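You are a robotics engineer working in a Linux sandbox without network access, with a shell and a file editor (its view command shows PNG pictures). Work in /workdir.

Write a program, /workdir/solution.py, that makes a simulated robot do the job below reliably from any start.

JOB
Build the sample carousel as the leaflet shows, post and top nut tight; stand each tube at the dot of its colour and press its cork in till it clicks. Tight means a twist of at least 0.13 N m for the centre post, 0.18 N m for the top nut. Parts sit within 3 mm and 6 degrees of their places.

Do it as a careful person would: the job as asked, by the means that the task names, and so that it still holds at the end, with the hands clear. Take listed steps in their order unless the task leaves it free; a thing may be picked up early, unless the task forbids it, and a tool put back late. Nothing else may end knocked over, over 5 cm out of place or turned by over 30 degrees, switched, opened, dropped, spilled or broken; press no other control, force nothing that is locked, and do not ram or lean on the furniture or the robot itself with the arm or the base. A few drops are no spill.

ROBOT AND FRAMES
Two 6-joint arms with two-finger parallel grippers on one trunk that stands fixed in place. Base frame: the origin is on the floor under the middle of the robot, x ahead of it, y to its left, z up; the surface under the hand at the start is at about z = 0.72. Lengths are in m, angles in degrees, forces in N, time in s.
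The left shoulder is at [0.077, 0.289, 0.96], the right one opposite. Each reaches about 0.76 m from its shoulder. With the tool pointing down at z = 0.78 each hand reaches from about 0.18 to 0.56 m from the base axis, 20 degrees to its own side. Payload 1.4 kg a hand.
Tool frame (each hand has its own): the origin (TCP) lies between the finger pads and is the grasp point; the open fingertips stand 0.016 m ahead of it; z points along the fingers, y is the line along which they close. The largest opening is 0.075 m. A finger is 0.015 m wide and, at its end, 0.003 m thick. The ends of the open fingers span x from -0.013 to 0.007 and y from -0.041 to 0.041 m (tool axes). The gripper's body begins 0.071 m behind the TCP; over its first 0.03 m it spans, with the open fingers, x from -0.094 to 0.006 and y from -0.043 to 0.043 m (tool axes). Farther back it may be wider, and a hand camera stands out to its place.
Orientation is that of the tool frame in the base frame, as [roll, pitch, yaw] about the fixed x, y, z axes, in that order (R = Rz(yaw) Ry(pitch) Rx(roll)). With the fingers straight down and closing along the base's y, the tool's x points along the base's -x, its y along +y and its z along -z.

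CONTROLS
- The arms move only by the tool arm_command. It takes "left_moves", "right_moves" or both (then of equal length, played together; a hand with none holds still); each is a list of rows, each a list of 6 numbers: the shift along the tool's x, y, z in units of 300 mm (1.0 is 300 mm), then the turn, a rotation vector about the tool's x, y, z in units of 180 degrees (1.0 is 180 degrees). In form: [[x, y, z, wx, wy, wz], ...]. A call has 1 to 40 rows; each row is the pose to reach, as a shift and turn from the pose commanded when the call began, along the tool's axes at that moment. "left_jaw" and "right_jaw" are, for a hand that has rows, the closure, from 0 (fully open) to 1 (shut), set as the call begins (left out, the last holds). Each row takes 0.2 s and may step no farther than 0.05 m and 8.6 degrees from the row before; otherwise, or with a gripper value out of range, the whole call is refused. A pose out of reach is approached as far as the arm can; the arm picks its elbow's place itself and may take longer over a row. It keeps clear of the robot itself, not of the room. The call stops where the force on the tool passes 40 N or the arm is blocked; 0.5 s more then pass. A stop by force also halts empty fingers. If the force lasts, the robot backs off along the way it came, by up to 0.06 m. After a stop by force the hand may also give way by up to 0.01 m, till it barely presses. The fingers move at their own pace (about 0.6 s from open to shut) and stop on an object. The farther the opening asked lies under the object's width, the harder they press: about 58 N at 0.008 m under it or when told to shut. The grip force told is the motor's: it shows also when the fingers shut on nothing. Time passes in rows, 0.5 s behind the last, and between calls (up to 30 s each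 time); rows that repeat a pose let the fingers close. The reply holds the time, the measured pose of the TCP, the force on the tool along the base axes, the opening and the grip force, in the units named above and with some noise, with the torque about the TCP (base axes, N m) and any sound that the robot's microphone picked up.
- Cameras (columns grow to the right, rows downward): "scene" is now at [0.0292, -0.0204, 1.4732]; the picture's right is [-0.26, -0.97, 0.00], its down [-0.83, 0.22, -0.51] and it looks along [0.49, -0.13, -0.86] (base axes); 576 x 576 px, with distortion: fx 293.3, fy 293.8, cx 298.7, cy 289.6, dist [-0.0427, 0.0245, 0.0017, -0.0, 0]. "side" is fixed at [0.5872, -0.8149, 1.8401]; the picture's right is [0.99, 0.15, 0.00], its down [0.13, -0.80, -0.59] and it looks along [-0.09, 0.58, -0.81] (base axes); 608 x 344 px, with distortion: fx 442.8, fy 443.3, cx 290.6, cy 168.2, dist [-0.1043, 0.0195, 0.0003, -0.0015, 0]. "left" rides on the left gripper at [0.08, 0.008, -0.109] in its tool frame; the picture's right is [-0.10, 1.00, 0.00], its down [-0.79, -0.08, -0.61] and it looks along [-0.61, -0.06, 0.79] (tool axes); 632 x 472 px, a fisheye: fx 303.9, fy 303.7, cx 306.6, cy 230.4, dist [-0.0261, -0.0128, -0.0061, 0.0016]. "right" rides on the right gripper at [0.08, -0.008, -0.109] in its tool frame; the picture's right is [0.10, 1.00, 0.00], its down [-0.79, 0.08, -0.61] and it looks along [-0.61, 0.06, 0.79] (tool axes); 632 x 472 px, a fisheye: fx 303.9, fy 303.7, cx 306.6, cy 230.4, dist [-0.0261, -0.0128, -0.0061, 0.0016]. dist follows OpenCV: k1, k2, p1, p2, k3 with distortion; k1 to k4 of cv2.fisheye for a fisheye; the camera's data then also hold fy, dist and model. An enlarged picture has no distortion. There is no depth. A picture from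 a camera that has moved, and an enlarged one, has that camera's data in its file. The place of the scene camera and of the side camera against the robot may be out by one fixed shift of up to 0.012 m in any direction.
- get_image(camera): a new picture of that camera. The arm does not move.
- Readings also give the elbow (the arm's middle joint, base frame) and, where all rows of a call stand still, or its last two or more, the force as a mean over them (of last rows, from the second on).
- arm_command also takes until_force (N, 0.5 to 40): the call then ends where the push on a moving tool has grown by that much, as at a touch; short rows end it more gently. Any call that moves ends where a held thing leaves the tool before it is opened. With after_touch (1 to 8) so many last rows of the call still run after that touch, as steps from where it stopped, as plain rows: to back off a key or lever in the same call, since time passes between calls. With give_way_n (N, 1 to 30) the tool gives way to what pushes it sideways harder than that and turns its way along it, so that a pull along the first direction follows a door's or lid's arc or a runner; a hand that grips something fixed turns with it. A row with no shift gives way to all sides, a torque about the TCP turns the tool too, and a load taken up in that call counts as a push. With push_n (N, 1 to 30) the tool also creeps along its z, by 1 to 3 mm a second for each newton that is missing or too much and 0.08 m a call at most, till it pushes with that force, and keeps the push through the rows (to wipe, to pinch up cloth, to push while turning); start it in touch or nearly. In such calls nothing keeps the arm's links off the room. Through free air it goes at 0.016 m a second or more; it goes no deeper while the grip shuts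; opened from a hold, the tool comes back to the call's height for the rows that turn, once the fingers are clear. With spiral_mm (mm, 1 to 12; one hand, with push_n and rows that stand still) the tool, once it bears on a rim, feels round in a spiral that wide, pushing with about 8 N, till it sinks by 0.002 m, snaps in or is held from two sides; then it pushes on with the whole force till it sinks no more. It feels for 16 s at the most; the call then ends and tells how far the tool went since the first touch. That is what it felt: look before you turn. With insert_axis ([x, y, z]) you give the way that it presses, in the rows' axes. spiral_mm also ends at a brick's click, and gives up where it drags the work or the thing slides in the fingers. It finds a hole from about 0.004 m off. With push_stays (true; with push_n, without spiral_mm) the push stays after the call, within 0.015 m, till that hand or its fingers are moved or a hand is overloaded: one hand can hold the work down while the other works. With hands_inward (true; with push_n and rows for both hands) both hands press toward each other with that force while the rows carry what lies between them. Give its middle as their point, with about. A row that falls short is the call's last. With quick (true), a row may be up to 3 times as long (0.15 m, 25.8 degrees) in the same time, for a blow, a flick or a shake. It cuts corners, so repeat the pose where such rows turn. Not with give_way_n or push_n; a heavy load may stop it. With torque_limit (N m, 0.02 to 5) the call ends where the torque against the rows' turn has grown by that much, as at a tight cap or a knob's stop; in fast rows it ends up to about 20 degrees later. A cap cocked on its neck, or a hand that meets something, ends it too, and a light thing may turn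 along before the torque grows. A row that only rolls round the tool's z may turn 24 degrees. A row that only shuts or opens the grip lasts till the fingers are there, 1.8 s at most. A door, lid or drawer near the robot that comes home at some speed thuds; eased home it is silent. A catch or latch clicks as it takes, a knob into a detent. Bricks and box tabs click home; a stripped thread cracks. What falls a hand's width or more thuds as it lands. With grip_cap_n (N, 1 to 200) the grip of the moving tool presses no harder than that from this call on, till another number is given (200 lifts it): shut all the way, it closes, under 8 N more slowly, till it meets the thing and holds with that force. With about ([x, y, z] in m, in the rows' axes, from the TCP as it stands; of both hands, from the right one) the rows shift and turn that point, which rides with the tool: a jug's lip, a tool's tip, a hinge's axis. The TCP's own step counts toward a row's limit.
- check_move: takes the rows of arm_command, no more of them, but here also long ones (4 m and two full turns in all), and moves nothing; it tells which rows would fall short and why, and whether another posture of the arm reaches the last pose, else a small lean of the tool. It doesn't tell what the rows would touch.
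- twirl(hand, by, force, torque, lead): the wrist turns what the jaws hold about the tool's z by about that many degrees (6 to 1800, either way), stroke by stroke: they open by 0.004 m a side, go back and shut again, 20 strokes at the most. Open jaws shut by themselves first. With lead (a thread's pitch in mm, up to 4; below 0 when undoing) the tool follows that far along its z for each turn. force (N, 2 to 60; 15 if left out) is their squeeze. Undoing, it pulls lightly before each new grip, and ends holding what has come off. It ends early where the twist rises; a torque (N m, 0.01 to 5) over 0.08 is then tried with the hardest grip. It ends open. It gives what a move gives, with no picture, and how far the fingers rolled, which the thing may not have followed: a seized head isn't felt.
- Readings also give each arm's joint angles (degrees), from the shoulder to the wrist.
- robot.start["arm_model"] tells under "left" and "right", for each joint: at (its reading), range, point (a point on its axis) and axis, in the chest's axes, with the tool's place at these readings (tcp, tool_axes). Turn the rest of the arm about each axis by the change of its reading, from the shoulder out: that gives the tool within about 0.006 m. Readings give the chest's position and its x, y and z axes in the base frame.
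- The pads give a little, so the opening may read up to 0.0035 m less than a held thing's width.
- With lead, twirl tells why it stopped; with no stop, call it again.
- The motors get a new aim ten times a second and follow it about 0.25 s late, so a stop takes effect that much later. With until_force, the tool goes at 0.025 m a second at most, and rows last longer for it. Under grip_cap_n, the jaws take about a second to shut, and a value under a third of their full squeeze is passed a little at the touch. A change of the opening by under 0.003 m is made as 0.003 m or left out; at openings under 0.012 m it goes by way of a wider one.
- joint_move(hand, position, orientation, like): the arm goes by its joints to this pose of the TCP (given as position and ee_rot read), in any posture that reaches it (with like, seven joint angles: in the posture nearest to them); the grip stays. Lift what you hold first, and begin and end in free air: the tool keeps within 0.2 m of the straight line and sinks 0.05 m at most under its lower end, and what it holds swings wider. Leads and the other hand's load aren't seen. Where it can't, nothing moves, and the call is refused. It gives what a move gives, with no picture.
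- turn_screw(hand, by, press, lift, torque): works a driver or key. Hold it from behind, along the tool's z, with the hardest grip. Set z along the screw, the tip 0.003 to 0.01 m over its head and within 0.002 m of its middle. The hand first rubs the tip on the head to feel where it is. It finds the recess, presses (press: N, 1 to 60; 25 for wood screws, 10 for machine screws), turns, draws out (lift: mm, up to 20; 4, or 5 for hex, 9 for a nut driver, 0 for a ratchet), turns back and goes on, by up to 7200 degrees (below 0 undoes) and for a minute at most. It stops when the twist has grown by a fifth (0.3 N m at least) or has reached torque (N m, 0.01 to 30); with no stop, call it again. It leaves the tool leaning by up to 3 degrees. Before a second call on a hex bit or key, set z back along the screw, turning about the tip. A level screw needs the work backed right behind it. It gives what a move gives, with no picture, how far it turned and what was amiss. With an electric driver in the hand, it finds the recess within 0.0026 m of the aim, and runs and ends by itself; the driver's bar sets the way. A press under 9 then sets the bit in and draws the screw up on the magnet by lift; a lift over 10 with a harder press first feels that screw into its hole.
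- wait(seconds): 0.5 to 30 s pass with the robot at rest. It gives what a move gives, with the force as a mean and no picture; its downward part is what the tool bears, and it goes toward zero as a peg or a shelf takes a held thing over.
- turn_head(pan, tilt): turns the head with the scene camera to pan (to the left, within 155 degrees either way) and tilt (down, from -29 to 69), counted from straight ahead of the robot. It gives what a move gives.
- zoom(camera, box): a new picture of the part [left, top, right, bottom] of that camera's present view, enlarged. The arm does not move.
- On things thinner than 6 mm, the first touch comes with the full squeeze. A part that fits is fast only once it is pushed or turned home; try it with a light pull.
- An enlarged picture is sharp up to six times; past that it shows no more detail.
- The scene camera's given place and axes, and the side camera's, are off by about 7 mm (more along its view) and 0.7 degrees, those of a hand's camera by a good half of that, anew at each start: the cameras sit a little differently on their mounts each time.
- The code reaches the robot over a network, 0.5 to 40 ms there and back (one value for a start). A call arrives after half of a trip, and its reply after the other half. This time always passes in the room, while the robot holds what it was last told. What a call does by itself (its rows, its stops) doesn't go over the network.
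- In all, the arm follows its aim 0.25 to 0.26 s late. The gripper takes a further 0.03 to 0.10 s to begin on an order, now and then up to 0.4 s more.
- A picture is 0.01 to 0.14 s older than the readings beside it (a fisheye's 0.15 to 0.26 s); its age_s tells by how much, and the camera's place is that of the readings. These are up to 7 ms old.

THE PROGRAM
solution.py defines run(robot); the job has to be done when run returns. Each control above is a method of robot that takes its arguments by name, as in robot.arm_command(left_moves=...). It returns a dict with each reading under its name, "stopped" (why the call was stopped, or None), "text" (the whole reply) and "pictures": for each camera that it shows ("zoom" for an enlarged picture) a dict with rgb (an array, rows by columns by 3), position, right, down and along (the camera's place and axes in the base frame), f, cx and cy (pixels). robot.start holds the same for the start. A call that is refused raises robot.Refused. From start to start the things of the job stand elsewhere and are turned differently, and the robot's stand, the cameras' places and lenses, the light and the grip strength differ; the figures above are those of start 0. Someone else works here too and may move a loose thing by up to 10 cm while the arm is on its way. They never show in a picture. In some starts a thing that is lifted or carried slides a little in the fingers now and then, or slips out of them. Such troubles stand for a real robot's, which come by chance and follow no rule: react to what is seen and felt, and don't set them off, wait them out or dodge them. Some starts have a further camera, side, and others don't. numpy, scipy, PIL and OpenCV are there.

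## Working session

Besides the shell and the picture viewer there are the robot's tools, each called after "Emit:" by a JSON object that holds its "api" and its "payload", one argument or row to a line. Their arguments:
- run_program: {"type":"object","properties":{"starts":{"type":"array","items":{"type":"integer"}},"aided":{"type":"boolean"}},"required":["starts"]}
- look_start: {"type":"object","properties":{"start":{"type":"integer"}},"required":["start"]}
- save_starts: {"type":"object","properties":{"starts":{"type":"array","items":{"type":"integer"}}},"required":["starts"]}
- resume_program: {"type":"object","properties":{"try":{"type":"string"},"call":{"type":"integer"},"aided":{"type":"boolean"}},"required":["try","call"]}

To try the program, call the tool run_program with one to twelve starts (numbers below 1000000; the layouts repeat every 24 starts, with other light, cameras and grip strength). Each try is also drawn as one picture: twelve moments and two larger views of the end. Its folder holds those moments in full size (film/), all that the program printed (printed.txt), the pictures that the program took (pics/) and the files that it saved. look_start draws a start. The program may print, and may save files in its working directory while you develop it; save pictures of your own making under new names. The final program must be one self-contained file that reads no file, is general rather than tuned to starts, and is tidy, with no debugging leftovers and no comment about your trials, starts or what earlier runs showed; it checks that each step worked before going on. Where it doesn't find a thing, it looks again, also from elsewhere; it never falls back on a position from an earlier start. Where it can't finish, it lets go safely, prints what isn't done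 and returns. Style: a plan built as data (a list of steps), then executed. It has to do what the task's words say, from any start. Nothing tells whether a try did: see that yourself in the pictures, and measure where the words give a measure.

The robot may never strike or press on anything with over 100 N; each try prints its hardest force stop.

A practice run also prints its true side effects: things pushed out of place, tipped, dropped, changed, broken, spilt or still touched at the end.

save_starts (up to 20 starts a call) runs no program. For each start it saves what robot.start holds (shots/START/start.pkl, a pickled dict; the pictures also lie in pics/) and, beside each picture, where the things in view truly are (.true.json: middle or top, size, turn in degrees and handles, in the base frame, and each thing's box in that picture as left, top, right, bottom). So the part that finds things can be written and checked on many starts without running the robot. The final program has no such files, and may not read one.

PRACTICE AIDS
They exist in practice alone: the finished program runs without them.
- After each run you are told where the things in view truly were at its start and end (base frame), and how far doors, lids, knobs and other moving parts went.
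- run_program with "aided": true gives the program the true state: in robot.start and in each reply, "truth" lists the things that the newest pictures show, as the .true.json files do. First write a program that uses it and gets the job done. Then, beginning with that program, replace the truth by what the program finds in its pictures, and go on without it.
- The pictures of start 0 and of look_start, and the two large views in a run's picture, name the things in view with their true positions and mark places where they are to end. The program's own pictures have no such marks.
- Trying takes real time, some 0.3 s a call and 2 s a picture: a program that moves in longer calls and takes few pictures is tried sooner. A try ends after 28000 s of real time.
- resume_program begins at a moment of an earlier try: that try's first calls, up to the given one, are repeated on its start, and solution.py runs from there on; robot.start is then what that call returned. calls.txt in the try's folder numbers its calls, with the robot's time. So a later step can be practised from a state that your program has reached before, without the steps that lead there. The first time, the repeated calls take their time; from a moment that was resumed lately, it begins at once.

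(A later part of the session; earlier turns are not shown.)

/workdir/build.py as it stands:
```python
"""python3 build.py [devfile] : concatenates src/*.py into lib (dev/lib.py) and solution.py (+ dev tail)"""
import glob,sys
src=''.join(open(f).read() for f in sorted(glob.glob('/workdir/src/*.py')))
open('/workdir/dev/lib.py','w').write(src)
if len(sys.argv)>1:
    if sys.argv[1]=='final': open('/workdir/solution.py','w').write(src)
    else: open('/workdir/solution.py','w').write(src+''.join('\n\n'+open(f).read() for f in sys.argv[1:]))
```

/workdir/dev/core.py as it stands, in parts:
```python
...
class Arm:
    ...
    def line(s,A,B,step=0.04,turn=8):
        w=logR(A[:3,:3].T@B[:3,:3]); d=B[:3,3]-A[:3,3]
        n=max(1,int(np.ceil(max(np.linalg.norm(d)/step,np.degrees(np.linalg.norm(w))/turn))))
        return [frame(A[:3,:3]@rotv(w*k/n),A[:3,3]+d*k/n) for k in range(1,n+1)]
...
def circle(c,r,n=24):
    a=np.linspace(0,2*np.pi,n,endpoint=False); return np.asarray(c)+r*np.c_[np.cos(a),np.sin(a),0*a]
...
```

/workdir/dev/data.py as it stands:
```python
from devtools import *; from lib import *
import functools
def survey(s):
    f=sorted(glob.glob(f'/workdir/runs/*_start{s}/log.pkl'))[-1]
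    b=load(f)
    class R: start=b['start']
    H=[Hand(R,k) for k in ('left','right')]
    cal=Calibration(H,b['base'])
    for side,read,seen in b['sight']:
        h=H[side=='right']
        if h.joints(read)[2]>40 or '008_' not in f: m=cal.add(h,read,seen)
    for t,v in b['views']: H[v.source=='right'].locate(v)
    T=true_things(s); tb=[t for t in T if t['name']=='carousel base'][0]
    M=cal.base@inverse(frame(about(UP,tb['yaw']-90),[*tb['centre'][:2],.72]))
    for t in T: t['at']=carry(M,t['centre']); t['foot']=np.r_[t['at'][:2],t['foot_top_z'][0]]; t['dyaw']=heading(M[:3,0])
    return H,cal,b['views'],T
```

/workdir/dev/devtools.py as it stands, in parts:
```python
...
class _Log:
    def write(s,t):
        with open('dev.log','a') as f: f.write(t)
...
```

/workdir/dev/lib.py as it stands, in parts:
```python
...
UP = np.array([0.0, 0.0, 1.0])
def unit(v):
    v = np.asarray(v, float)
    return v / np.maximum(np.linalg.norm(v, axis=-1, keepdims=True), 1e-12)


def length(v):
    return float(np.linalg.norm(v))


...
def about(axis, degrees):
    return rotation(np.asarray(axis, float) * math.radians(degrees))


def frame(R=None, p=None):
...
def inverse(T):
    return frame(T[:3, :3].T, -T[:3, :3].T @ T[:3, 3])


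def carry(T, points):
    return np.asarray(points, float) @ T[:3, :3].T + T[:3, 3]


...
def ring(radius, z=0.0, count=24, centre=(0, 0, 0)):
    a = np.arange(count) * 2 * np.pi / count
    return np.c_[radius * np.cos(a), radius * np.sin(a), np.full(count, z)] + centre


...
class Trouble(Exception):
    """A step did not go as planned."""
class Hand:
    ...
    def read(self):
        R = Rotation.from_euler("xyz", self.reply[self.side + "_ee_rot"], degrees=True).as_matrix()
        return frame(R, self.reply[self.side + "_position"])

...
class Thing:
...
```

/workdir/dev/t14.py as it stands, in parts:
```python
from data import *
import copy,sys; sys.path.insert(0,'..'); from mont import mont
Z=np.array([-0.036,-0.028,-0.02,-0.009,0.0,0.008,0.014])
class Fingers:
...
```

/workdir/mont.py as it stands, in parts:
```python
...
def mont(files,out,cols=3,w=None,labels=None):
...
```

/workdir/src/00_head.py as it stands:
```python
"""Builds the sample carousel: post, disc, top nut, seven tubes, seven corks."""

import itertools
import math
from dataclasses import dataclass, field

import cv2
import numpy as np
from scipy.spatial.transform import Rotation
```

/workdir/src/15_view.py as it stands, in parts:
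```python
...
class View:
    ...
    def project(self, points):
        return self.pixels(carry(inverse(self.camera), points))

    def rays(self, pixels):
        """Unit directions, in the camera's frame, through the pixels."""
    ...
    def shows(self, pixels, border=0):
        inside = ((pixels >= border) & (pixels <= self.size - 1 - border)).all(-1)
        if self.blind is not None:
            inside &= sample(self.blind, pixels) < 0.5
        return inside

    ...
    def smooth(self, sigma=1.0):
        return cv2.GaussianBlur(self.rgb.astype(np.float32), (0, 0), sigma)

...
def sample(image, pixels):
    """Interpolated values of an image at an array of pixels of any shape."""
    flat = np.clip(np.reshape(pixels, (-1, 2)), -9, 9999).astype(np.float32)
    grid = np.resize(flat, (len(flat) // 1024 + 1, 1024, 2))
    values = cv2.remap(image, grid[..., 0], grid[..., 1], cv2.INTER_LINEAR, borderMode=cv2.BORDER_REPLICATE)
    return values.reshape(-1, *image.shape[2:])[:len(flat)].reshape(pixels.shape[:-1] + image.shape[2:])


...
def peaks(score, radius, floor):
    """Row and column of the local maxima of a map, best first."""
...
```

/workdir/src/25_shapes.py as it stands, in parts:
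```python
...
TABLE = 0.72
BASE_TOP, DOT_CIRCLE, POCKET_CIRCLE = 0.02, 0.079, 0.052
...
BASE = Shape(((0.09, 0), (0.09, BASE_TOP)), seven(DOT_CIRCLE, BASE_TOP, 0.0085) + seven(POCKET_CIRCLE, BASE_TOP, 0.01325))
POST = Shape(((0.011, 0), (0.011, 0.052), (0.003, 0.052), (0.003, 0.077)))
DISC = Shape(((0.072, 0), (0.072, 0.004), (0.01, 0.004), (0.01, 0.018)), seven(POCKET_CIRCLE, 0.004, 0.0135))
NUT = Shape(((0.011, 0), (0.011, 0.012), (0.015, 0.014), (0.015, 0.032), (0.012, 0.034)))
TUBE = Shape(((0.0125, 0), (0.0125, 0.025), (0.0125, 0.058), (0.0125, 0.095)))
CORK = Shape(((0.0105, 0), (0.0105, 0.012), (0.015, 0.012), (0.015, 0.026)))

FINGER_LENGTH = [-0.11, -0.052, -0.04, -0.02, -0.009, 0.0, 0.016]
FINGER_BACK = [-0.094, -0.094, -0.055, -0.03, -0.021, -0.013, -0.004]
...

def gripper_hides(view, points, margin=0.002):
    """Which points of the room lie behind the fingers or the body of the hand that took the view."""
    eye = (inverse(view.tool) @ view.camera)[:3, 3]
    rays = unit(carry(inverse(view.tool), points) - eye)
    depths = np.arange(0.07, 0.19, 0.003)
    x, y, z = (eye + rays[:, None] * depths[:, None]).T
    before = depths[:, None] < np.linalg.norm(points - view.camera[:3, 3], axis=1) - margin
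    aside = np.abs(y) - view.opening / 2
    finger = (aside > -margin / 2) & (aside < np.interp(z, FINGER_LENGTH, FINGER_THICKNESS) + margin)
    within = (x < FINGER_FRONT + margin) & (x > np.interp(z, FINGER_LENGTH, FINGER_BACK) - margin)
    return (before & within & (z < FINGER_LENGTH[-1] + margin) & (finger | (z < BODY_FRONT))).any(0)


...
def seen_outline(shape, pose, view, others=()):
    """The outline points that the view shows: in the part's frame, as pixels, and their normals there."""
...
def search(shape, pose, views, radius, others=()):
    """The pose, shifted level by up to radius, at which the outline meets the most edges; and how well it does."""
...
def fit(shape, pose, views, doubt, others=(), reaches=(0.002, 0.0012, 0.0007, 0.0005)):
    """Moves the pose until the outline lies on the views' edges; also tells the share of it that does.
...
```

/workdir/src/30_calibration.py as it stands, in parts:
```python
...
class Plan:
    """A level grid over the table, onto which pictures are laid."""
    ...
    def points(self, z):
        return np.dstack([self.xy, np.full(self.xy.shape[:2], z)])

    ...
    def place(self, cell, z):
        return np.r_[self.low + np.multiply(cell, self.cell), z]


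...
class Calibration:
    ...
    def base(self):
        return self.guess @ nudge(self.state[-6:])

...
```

View /workdir/v/a.png

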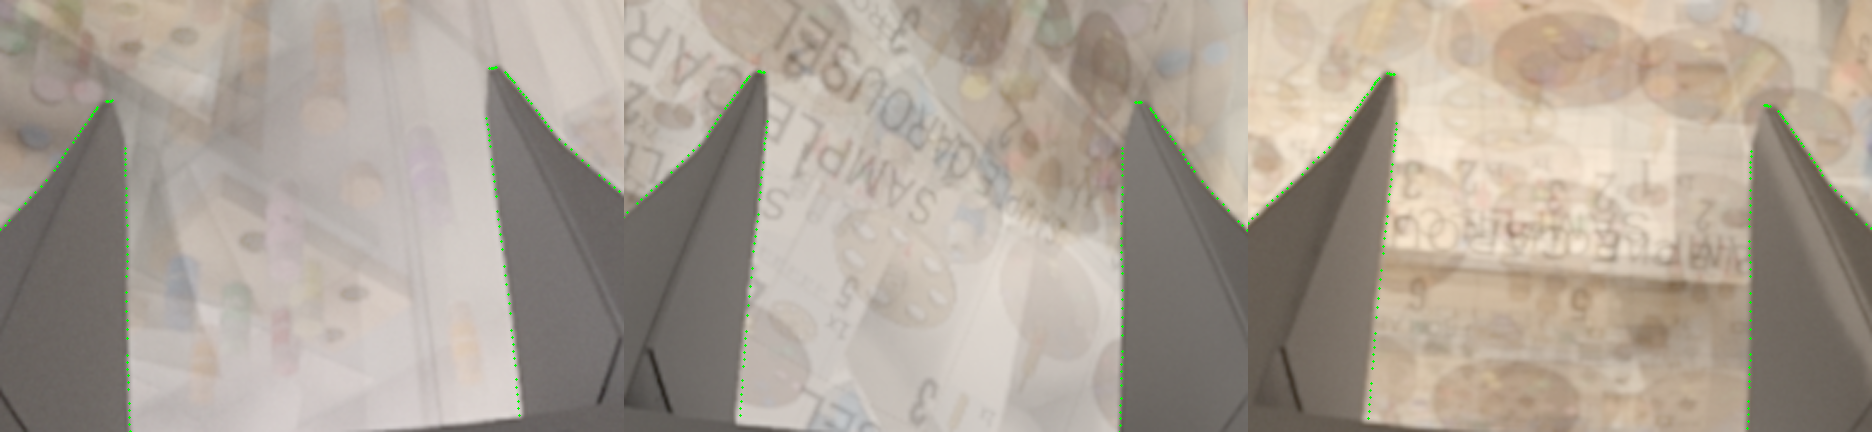

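```bash
cd /workdir; python3 - <<'E'
s=open('src/25_shapes.py').read()
a=s.index("FINGER_LENGTH = "); b=s.index("def gripper_hides")
s=s[:a]+'''FINGER_LENGTH = np.array([-110, -52, -36, -20, -9, 0, 8, 14, 16]) / 1000
FINGER_BACK = np.array([-94, -94, -50, -30.7, -23.4, -17.6, -10.4, -4.9, -3]) / 1000
FINGER_THICKNESS = np.array([26, 26, 17.9, 11.1, 7.1, 5.8, 4.2, 3.2, 2.8]) / 1000
FINGER_FRONT, BODY_FRONT = 0.005, -0.056


@dataclass
class Fingers:
    """The fingers' outline in the tool's frame, as the hand's own camera sees it."""

    opening: float

    def outline(self, eye):
        outer = np.c_[np.full(6, FINGER_FRONT), FINGER_THICKNESS[2:-1], FINGER_LENGTH[2:-1]]
        inner = np.c_[FINGER_BACK[3:-1], np.zeros(5), FINGER_LENGTH[3:-1]]
        tip = np.array([[FINGER_FRONT, 0.0022, 0.015], [FINGER_FRONT, 0.0003, 0.015]])
        lines = [(line + [0, self.opening / 2, 0]) * [1, side, 1] for line in (outer, inner, tip) for side in (-1, 1)]
        pieces = [piece for line in lines for piece in zip(line, line[1:])]
        return (np.concatenate([np.linspace(a, b, 8)[1:-1] for a, b in pieces]),
                np.repeat([unit(b - a) for a, b in pieces], 6, axis=0))

    def hides(self, pose, points, eye):
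        return np.zeros(len(points), bool)


'''+s[b:]
open('src/25_shapes.py','w').write(s)
s=open('src/30_calibration.py').read()
s+='''

def locate_fingers(hand, views):
    """Finds where the camera sits on the hand: in the mean of several views only the fingers stay sharp."""
    mean = copy.copy(hand.lens)
    mean.rgb = (255 * np.mean([np.sqrt(view.rgb / 255) for view in views], axis=0)).astype(np.uint8)
    mean.camera, mean.edge_fields = hand.mount, {}
    fingers = Fingers(views[0].opening)
    fits = [fit(fingers, search(fingers, frame(p=z * UP), [mean], 0.014)[0], [mean], [0.004] * 3 + [0.006] * 3)
            for z in (-0.006, 0, 0.006)]
    pose, share = max(fits, key=lambda result: result[1])
    if share < 0.5:
        raise Trouble(f"the {hand.side} camera does not show the fingers")
    hand.eye = inverse(pose) @ hand.mount
'''
open('src/30_calibration.py','w').write(s)
s=open('src/00_head.py').read().replace("import itertools","import copy\nimport itertools"); open('src/00_head.py','w').write(s)
s=open('dev/data.py').read().replace("    for t,v in b['views']: H[","    for h in H: locate_fingers(h,[v for t,v in b['views'] if t=='survey' and v.source==h.side])\n    for t,v in b['views']: H["); open('dev/data.py','w').write(s)
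E
cat > src/45_survey.py <<'E'


# ---------------------------------------------------------------------------
# Finding the loose parts by colour and outline in several views
# ---------------------------------------------------------------------------

@dataclass(frozen=True)
class Kind:
    """How a part looks. tint: logs of its brightness, red over green and yellow over blue, against the table's."""

    shape: Shape
    tint: tuple
    core: tuple  # radius, foot and top of the region that shows this tint
    count: int = 1

    def core_points(self):
        radius, foot, top = self.core
        return np.concatenate([ring(radius, z, 8) for z in np.linspace(foot, top, 3)])

    def likeness(self, tints):
        off = tints - np.float32(self.tint)
        spread = 0.04 + 0.25 * length(self.tint[1:])
        return np.exp(-0.5 * ((off[..., 0] / 0.45) ** 2 + (off[..., 1] ** 2 + off[..., 2] ** 2 / 2) / spread ** 2))


LABELS = {"green": (-0.8, -0.33, 0.23), "yellow": (-0.3, 0.19, 1.05), "red": (-0.85, 0.9, 0.45),
          "purple": (-0.4, 0.32, -0.47), "orange": (-0.5, 0.58, 1.15), "blue": (-0.65, -0.38, -0.72),
          "pink": (-0.05, 0.43, 0.03)}
KINDS = {"disc": Kind(DISC, (0.19, 0.18, 0.34), (0.03, 0.002, 0.004)),
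         **{f"{colour} tube": Kind(TUBE, tint, (0.008, 0.033, 0.052)) for colour, tint in LABELS.items()},
         "post": Kind(POST, (0.0, 0.19, 0.75), (0.007, 0.008, 0.044)),
         "nut": Kind(NUT, (-0.6, 0.27, 0.24), (0.009, 0.016, 0.03)),
         "cork": Kind(CORK, (-0.05, 0.27, 0.45), (0.01, 0.016, 0.024), 7)}


def resting_poses(shape, place, fallen):
    """The ways in which a part may stand or, if fallen, lie with its middle over a place."""
    foot = np.r_[place[:2], TABLE]
    if shape is DISC:
        return [frame(about(UP, yaw), foot) for yaw in np.arange(0, 360 / 7, 360 / 7 / 12)]
    poses = [frame(p=foot)]
    if fallen or shape is POST:
        for yaw in range(0, 360, 10):
            R = about(UP, yaw) @ about([0, 1, 0], 90)
            poses.append(frame(R, foot + shape.radius * UP - R[:, 2] * shape.height / 3))
    return poses


def doubt_at_rest(shape, pose):
    """How far a part that rests on the table or in the rack may be from its supposed pose."""
    if pose[2, 2] > 0.9:
        return [0.01, 0.01, 0.002 if shape is TUBE else 0.001, 0.003, 0.003, 0.1 if shape.rings else 1e-6]
    return [0.001, 0.01, 0.01, 0.2, 0.003, 1e-6]


class Survey:
    """Wide views of the table from several places."""

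    def __init__(self, views, base):
        self.plan = Plan(base[:2, 3] - [0.36, 0.5], base[:2, 3] + [0.45, 0.56], 0.003)
        around = np.concatenate([ring(radius, 0, 60, base[:3, 3]) for radius in (0.11, 0.13, 0.15, 0.17)])
        near_side = around[(around - base[:3, 3]) @ unit(base[:3, 3] * [1, 1, 0]) < -0.03]
        self.views, self.tints = [], []
        for view in views:
            self.mask(view)
            pixels = view.project(near_side)
            pixels = pixels[view.shows(pixels, 3)]
            if len(pixels) >= 20:
                logs = np.log(view.smooth(0.8) + 8)
                red, green, blue = np.moveaxis(logs - np.median(sample(logs, pixels), axis=0), 2, 0)
                self.tints.append(np.dstack([(red + green + blue) / 3, red - green, (red + green) / 2 - blue]))
                self.views.append(view)

    @staticmethod
    def mask(view):
        """Marks the gripper and the dark corners of the lens as blind."""
        pixels = np.moveaxis(np.mgrid[2:view.size[0]:4, 2:view.size[1]:4], 0, -1)
        off_centre = np.linalg.norm(pixels - view.centre, axis=2) > 0.97 * view.focal[0]
        covered = gripper_hides(view, carry(view.camera, view.rays(pixels.reshape(-1, 2))), 0.003)
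        view.blind = cv2.resize((off_centre | covered.reshape(off_centre.shape)).T.astype(np.float32), tuple(view.size))

    def likeness(self, kind, points):
        """How much, in the mean over the views, the points look like a kind of part."""
        total, count = 0, 0.7
        for view, tints in zip(self.views, self.tints):
            pixels = view.project(points).astype(np.float32)
            shown = view.shows(pixels, 2)
            total, count = total + kind.likeness(sample(tints, pixels)) * shown, count + shown
        return total / count

    def candidates(self, kind, height):
        likeness = self.likeness(kind, self.plan.points(TABLE + height)).astype(np.float32)
        inner, outer = (cv2.GaussianBlur(likeness, (0, 0), size * kind.shape.radius / self.plan.cell)
                        for size in (0.5, 1.5))
        cells = peaks(inner - 0.8 * outer, 6, 0.04)[:4 + 2 * kind.count]
        return [self.plan.place(cell, TABLE) for cell in cells]

    def judge(self, kind, place, fallen, others):
        """The best pose of a part near a place, and a mark for it."""
        nearest = sorted(self.views, key=lambda view: (not view.shows(view.project(place), 20),
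                                                       length(view.camera[:3, 3] - place)))[:4]
        results = [search(kind.shape, pose, nearest, 0.007 if kind.shape.height < 0.05 else 0.009, others)
                   for pose in resting_poses(kind.shape, place, fallen)]
        pose = max(results, key=lambda result: result[1])[0]
        pose = fit(kind.shape, pose, nearest, doubt_at_rest(kind.shape, pose), others, (0.003, 0.0015))[0]
        edges = search(kind.shape, pose, nearest, 0.0008, others)[1]
        colour = self.likeness(kind, carry(pose, kind.core_points())).mean()
        return pose, edges, colour
E
python3 build.py; cd dev; cat > t15.py <<'E'
from data import *
import time
NM={'disc':'tube disc','post':'centre post','nut':'top nut','cork':'cork','green tube':'mint tube','yellow tube':'chamomile tube','red tube':'hibiscus tube','purple tube':'lavender tube','orange tube':'marigold tube','blue tube':'cornflower tube','pink tube':'rose tube'}
for s in map(int,sys.argv[1:]):
    H,cal,views,T=survey(s); t0=time.time()
    S=Survey([v for t,v in views if t=='survey'],cal.base); others=[Thing('base',BASE,cal.base)]
    out=[]
    for name,k in KINDS.items():
        R=[S.judge(k,p,False,others) for p in S.candidates(k,0.011 if name=='post' else np.mean(k.core[1:]))]
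        R.sort(key=lambda r:-r[1]*r[2]); tt=[t['at'] for t in T if t['name']==NM[name]]
        out.append(name[:4]+' '+' '.join('%.2f/%.2f(%d)'%(e,c,1e3*min(length((carry(p,UP*k.shape.height/2)-t)[:2]) for t in tt)) for p,e,c in R[:k.count+1][-3:]))
    print(s,len(S.views),'%.0fs'%(time.time()-t0),' | '.join(out))
E
python3 t15.py 0 2 6
```

```text
0 8 18s disc 0.46/0.71(1) 0.12/0.31(666) | gree 0.29/0.34(1) 0.08/0.07(489) | yell 0.46/0.32(161) 0.23/0.49(1) | red  0.33/0.31(1) 0.19/0.19(382) | purp 0.45/0.61(0) 0.08/0.18(347) | oran 0.46/0.67(3) 0.22/0.40(164) | blue 0.33/0.58(1) 0.05/0.07(163) | pink 0.41/0.70(2) 0.21/0.21(324) | post 0.23/0.34(369) 0.19/0.36(197) | nut 0.59/0.70(2) 0.32/0.59(269) | cork 0.53/0.70(4) 0.45/0.71(2) 0.30/0.60(151)
2 10 16s disc 0.63/0.72(1) 0.18/0.43(558) | gree 0.28/0.47(0) 0.13/0.08(232) | yell 0.47/0.53(0) 0.44/0.39(180) | red  0.29/0.59(0) 0.14/0.10(548) | purp 0.42/0.57(1) 0.43/0.09(201) | oran 0.44/0.67(1) 0.47/0.32(180) | blue 0.33/0.56(1) -0.00/0.09(117) | pink 0.43/0.62(1) 0.15/0.30(108) | post 0.61/0.50(3) 0.34/0.35(91) | nut 0.65/0.53(3) 0.25/0.59(218) | cork 0.61/0.79(85) 0.60/0.73(175) 0.30/0.84(113)
6 6 16s disc 0.74/0.79(3) 0.16/0.34(225) | gree 0.28/0.35(1) 0.15/0.04(291) | yell 0.50/0.36(0) 0.56/0.24(182) | red  0.26/0.45(1) 0.17/0.16(359) | purp 0.36/0.36(1) 0.08/0.11(434) | oran 0.56/0.21(1) 0.50/0.20(184) | blue 0.32/0.41(1) 0.20/0.08(50) | pink 0.30/0.46(1) 0.18/0.20(391) | post 0.37/0.65(6) 0.23/0.45(479) | nut 0.68/0.58(1) 0.21/0.63(113) | cork 0.66/0.72(221) 0.61/0.72(172) 0.27/0.82(88)
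```

```bash
cd /workdir; python3 - <<'E'
s=open('src/45_survey.py').read()
a=s.index("        off = tints - np.float32"); b=s.index("LABELS = ")
s=s[:a]+'''        strength = length(self.tint[1:])
        a, b = unit(self.tint[1:])
        scales = np.array([[1 / 0.5, 0, 0], np.r_[0, a, b] / (0.04 + 0.3 * strength),
                           np.r_[0, -b, a] / (0.04 + 0.08 * strength)], np.float32)
        return np.exp(-0.5 * (((tints - np.float32(self.tint)) @ scales.T) ** 2).sum(-1))


'''+s[b:]
open('src/45_survey.py','w').write(s)
E
python3 build.py; cd dev; (python3 t15.py 0 1 3 4 > /tmp/a & python3 t15.py 5 7 8 9 11 >/tmp/b; wait); cat /tmp/a /tmp/b
```

```text
0 8 15s disc 0.46/0.69(1) 0.11/0.31(243) | gree 0.29/0.27(1) 0.08/0.06(489) | yell 0.22/0.41(1) 0.21/0.06(360) | red  0.33/0.27(1) 0.19/0.18(382) | purp 0.45/0.59(0) 0.08/0.10(347) | oran 0.46/0.58(3) 0.29/0.16(789) | blue 0.33/0.55(1) 0.05/0.05(163) | pink 0.41/0.67(2) 0.20/0.37(23) | post 0.39/0.27(11) 0.26/0.22(481) | nut 0.59/0.67(2) 0.32/0.60(269) | cork 0.53/0.67(4) 0.45/0.69(2) 0.29/0.59(150)
1 10 15s disc 0.66/0.67(5) 0.09/0.52(307) | gree 0.34/0.11(3) 0.10/0.06(274) | yell 0.46/0.37(3) 0.11/0.13(594) | red  0.31/0.35(5) 0.22/0.10(38) | purp 0.39/0.14(3) 0.04/0.04(251) | oran 0.44/0.46(2) 0.21/0.21(806) | blue 0.39/0.44(5) 0.11/0.13(410) | pink 0.42/0.36(1) 0.28/0.05(124) | post 0.42/0.30(258) 0.28/0.30(4) | nut 0.60/0.59(3) 0.21/0.62(81) | cork 0.57/0.74(3) 0.52/0.78(3) 0.29/0.55(422)
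3 7 16s disc 0.58/0.58(2) 0.09/0.43(449) | gree 0.40/0.18(3) 0.15/0.05(420) | yell 0.43/0.38(1) 0.12/0.25(28) | red  0.43/0.43(3) 0.36/0.09(114) | purp 0.40/0.42(2) 0.02/0.04(352) | oran 0.51/0.46(3) 0.16/0.18(722) | blue 0.49/0.44(3) 0.18/0.07(44) | pink 0.42/0.43(2) 0.15/0.08(284) | post 0.55/0.32(3) 0.32/0.17(383) | nut 0.64/0.40(2) 0.25/0.61(203) | cork 0.59/0.73(1) 0.56/0.61(1) 0.27/0.71(113)
4 7 19s disc 0.81/0.74(2) 0.09/0.36(470) | gree 0.36/0.15(3) 0.13/0.02(455) | yell 0.35/0.40(2) 0.12/0.20(34) | red  0.26/0.24(4) 0.22/0.19(560) | purp 0.49/0.54(2) 0.08/0.09(40) | oran 0.59/0.42(4) 0.30/0.12(716) | blue 0.38/0.52(3) 0.13/0.02(96) | pink 0.56/0.58(1) 0.12/0.24(42) | post 0.52/0.50(3) 0.48/0.50(3) | nut 0.65/0.64(1) 0.21/0.58(87) | cork 0.60/0.80(1) 0.58/0.60(125) 0.19/0.75(179)
5 7 14s disc 0.19/0.66(8) 0.14/0.39(502) | gree 0.32/0.22(5) 0.14/0.06(487) | yell 0.45/0.33(4) 0.18/0.13(31) | red  0.32/0.29(5) 0.33/0.09(91) | purp 0.35/0.39(10) 0.08/0.12(369) | oran 0.25/0.25(5) 0.30/0.11(718) | blue 0.38/0.37(3) 0.31/0.27(26) | pink 0.33/0.47(3) 0.15/0.07(300) | post 0.31/0.21(3) 0.39/0.14(111) | nut 0.38/0.41(1) 0.17/0.62(191) | cork 0.40/0.57(134) 0.40/0.43(286) 0.30/0.51(11)
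7 6 14s disc 0.56/0.53(2) 0.12/0.59(565) | gree 0.42/0.28(1) 0.14/0.04(267) | yell 0.51/0.29(1) 0.22/0.17(347) | red  0.34/0.19(4) 0.22/0.07(560) | purp 0.40/0.25(1) 0.02/0.05(469) | oran 0.45/0.43(1) 0.14/0.06(687) | blue 0.44/0.45(0) 0.09/0.17(420) | pink 0.47/0.30(0) 0.16/0.17(271) | post 0.34/0.33(6) 0.33/0.30(107) | nut 0.22/0.44(124) 0.18/0.51(225) | cork 0.63/0.73(0) 0.59/0.70(69) 0.31/0.57(422)
8 8 14s disc 0.37/0.68(4) 0.19/0.25(263) | gree 0.28/0.22(8) 0.18/0.08(263) | yell 0.45/0.55(4) 0.15/0.11(335) | red  0.35/0.36(4) 0.21/0.17(340) | purp 0.40/0.65(5) 0.10/0.10(352) | oran 0.52/0.59(4) 0.19/0.14(772) | blue 0.36/0.52(3) 0.10/0.15(375) | pink 0.26/0.61(4) 0.16/0.30(43) | post 0.52/0.47(5) 0.38/0.19(400) | nut 0.59/0.61(5) 0.21/0.71(118) | cork 0.61/0.73(124) 0.59/0.72(59) 0.26/0.84(133)
9 5 19s disc 0.45/0.77(2) 0.08/0.59(247) | gree 0.25/0.09(4) 0.14/0.07(212) | yell 0.26/0.15(301) 0.24/0.16(2) | red  0.34/0.20(2) 0.12/0.19(18) | purp 0.61/0.21(5) 0.51/0.15(12) | oran 0.44/0.23(7) 0.26/0.18(30) | blue 0.34/0.27(4) 0.26/0.11(30) | pink 0.37/0.26(4) 0.14/0.25(29) | post 0.42/0.31(4) 0.30/0.22(476) | nut 0.54/0.54(3) 0.19/0.54(92) | cork 0.44/0.54(245) 0.71/0.33(3) 0.28/0.74(89)
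11 8 18s disc 0.71/0.72(2) 0.13/0.39(308) | gree 0.24/0.14(1) 0.13/0.05(458) | yell 0.28/0.38(2) 0.13/0.12(321) | red  0.31/0.43(2) 0.13/0.19(381) | purp 0.46/0.49(3) 0.11/0.08(39) | oran 0.36/0.58(3) 0.22/0.09(694) | blue 0.31/0.47(2) 0.09/0.10(339) | pink 0.33/0.61(1) 0.12/0.35(28) | post 0.39/0.41(8) 0.31/0.21(105) | nut 0.38/0.52(2) 0.27/0.57(302) | cork 0.48/0.65(3) 0.48/0.62(69) 0.27/0.59(409)
```

```bash
cd /workdir/dev; cat > t16.py <<'E'
from data import *
sys.path.insert(0,'..'); from mont import mont
ims=[]
for s in (1,9,6):
    H,cal,views,T=survey(s)
    S=Survey([v for t,v in views if t=='survey'],cal.base)
    v=S.views[2]; t=S.tints[2]
    ims.append(v.rgb[:300,:,::-1])
    d=carry(cal.base,ring(DOT_CIRCLE,BASE_TOP,7))
    for side in ('left','right'):
        a=[sample(t,v.project(d)) for v,t in zip(S.views,S.tints) if v.source==side and v.shows(v.project(d),3).all()]
        if a: print(s,side,np.median(a,0).T.round(2).tolist()[1:])
    for n in ('mint tube','lavender tube'):
        P=[x for x in T if x['name']==n][0]['foot']+.042*UP
        print('  ',n,[sample(t,v.project(P[None]))[0].round(1).tolist() for v,t in zip(S.views,S.tints) if v.shows(v.project(P),3)][:5])
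mont(ims,'../v/a.png',3)
E
python3 t16.py | sed 's/00000[0-9]*//g; s/\(\.[0-9][0-9]\)[0-9]*/\1/g'
```

```text
1 left [[-0.25, 0.15, 0.74, 0.34, 0.56, -0.31, 0.40], [0.2, 0.75, 0.4, -0.3, 1.01, -0.62, 0.03]]
1 right [[-0.15, 0.33, 0.51, 0.15, 0.34, 0.15, 0.49], [0.31, 0.81, 0.49, 0.05, 0.55, 0.09, 0.31]]
   mint tube [[-1.1, -0.4, 0.4], [-1.0, -0.3, 0.3], [-1.2, -0.4, 0.4], [-1.1, -0.5, 0.3], [-0.0, -0.0, -0.2]]
   lavender tube [[-0.2, 0.3, -0.3], [-0.1, 0.3, -0.3], [0.0, 0.4, -0.4], [0.1, 0.5, -0.4], [0.1, 0.4, -0.3]]
9 left [[-0.37, 0.14, 0.61, 0.27, 0.43, -0.3, 0.34], [0.17, 0.74, 0.3, -0.27, 0.73, -0.6, 0.00]]
9 right [[0.05, 0.20, 0.58, 0.28, 0.14, 0.01, 0.23], [0.31, 0.86, 0.43, 0.03, 0.18, -0.07, 0.07]]
   mint tube [[-1.1, 0.1, 0.4], [-1.1, 0.2, 0.4], [-1.2, -0.5, 0.3], [-0.89, -0.3, 0.2]]
   lavender tube [[-1.0, 0.3, -0.4], [-0.69, 0.4, -0.5]]
6 left [[-0.4, 0.17, 0.68, 0.28, 0.51, -0.31, 0.4], [0.09, 0.68, 0.23, -0.4, 0.66, -0.75, -0.07]]
6 right [[-0.51, 0.11, 0.99, 0.33, 0.51, -0.27, 0.34], [0.18, 1.04, 0.46, -0.46, 0.83, -0.66, -0.05]]
   mint tube [[-1.0, -0.3, 0.4], [-0.89, -0.5, 0.3], [-0.6, -0.5, 0.3], [-0.6, -0.5, 0.3], [-0.5, -0.6, 0.3]]
   lavender tube [[-0.6, 0.1, -0.2], [0.1, 0.3, -0.4], [0.2, 0.4, -0.5]]
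```

View /workdir/v/a.png

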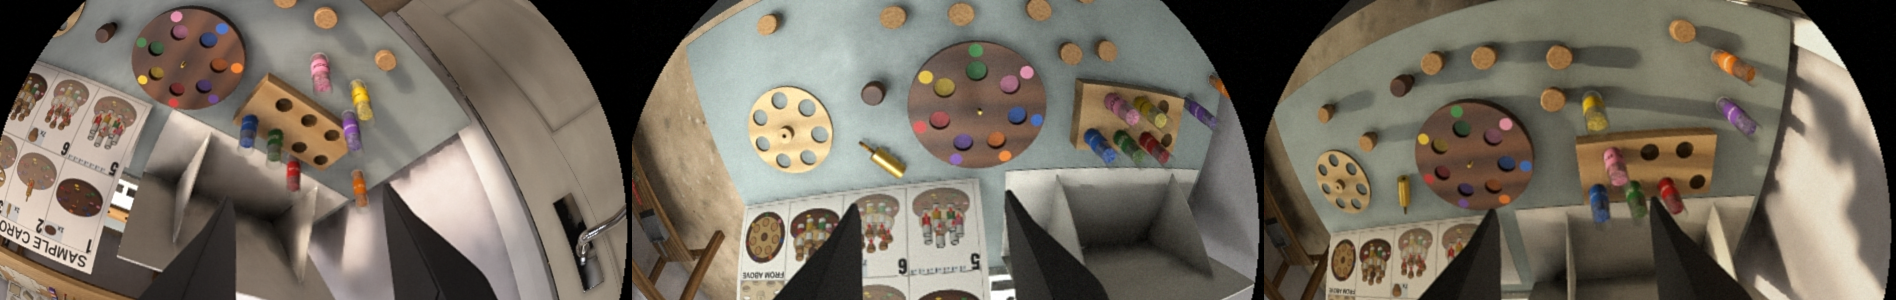

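```bash
cd /workdir/dev; cat > t17.py <<'E'
from data import *
sys.path.insert(0,'..'); from mont import mont
ims=[]
for s in (1,9):
    H,cal,views,T=survey(s)
    for t,v in views:
        if t=='survey' and v.source=='right':
            im=v.rgb[...,::-1].copy()
            for u in seen_outline(BASE,cal.base,v)[1]: cv2.circle(im,tuple(u.round().astype(int).tolist()),1,(0,255,0),-1)
            ims.append(im[:300,250:])
mont(ims,'../v/a.png',5)
E
python3 t17.py
```

```text
(no output)
```

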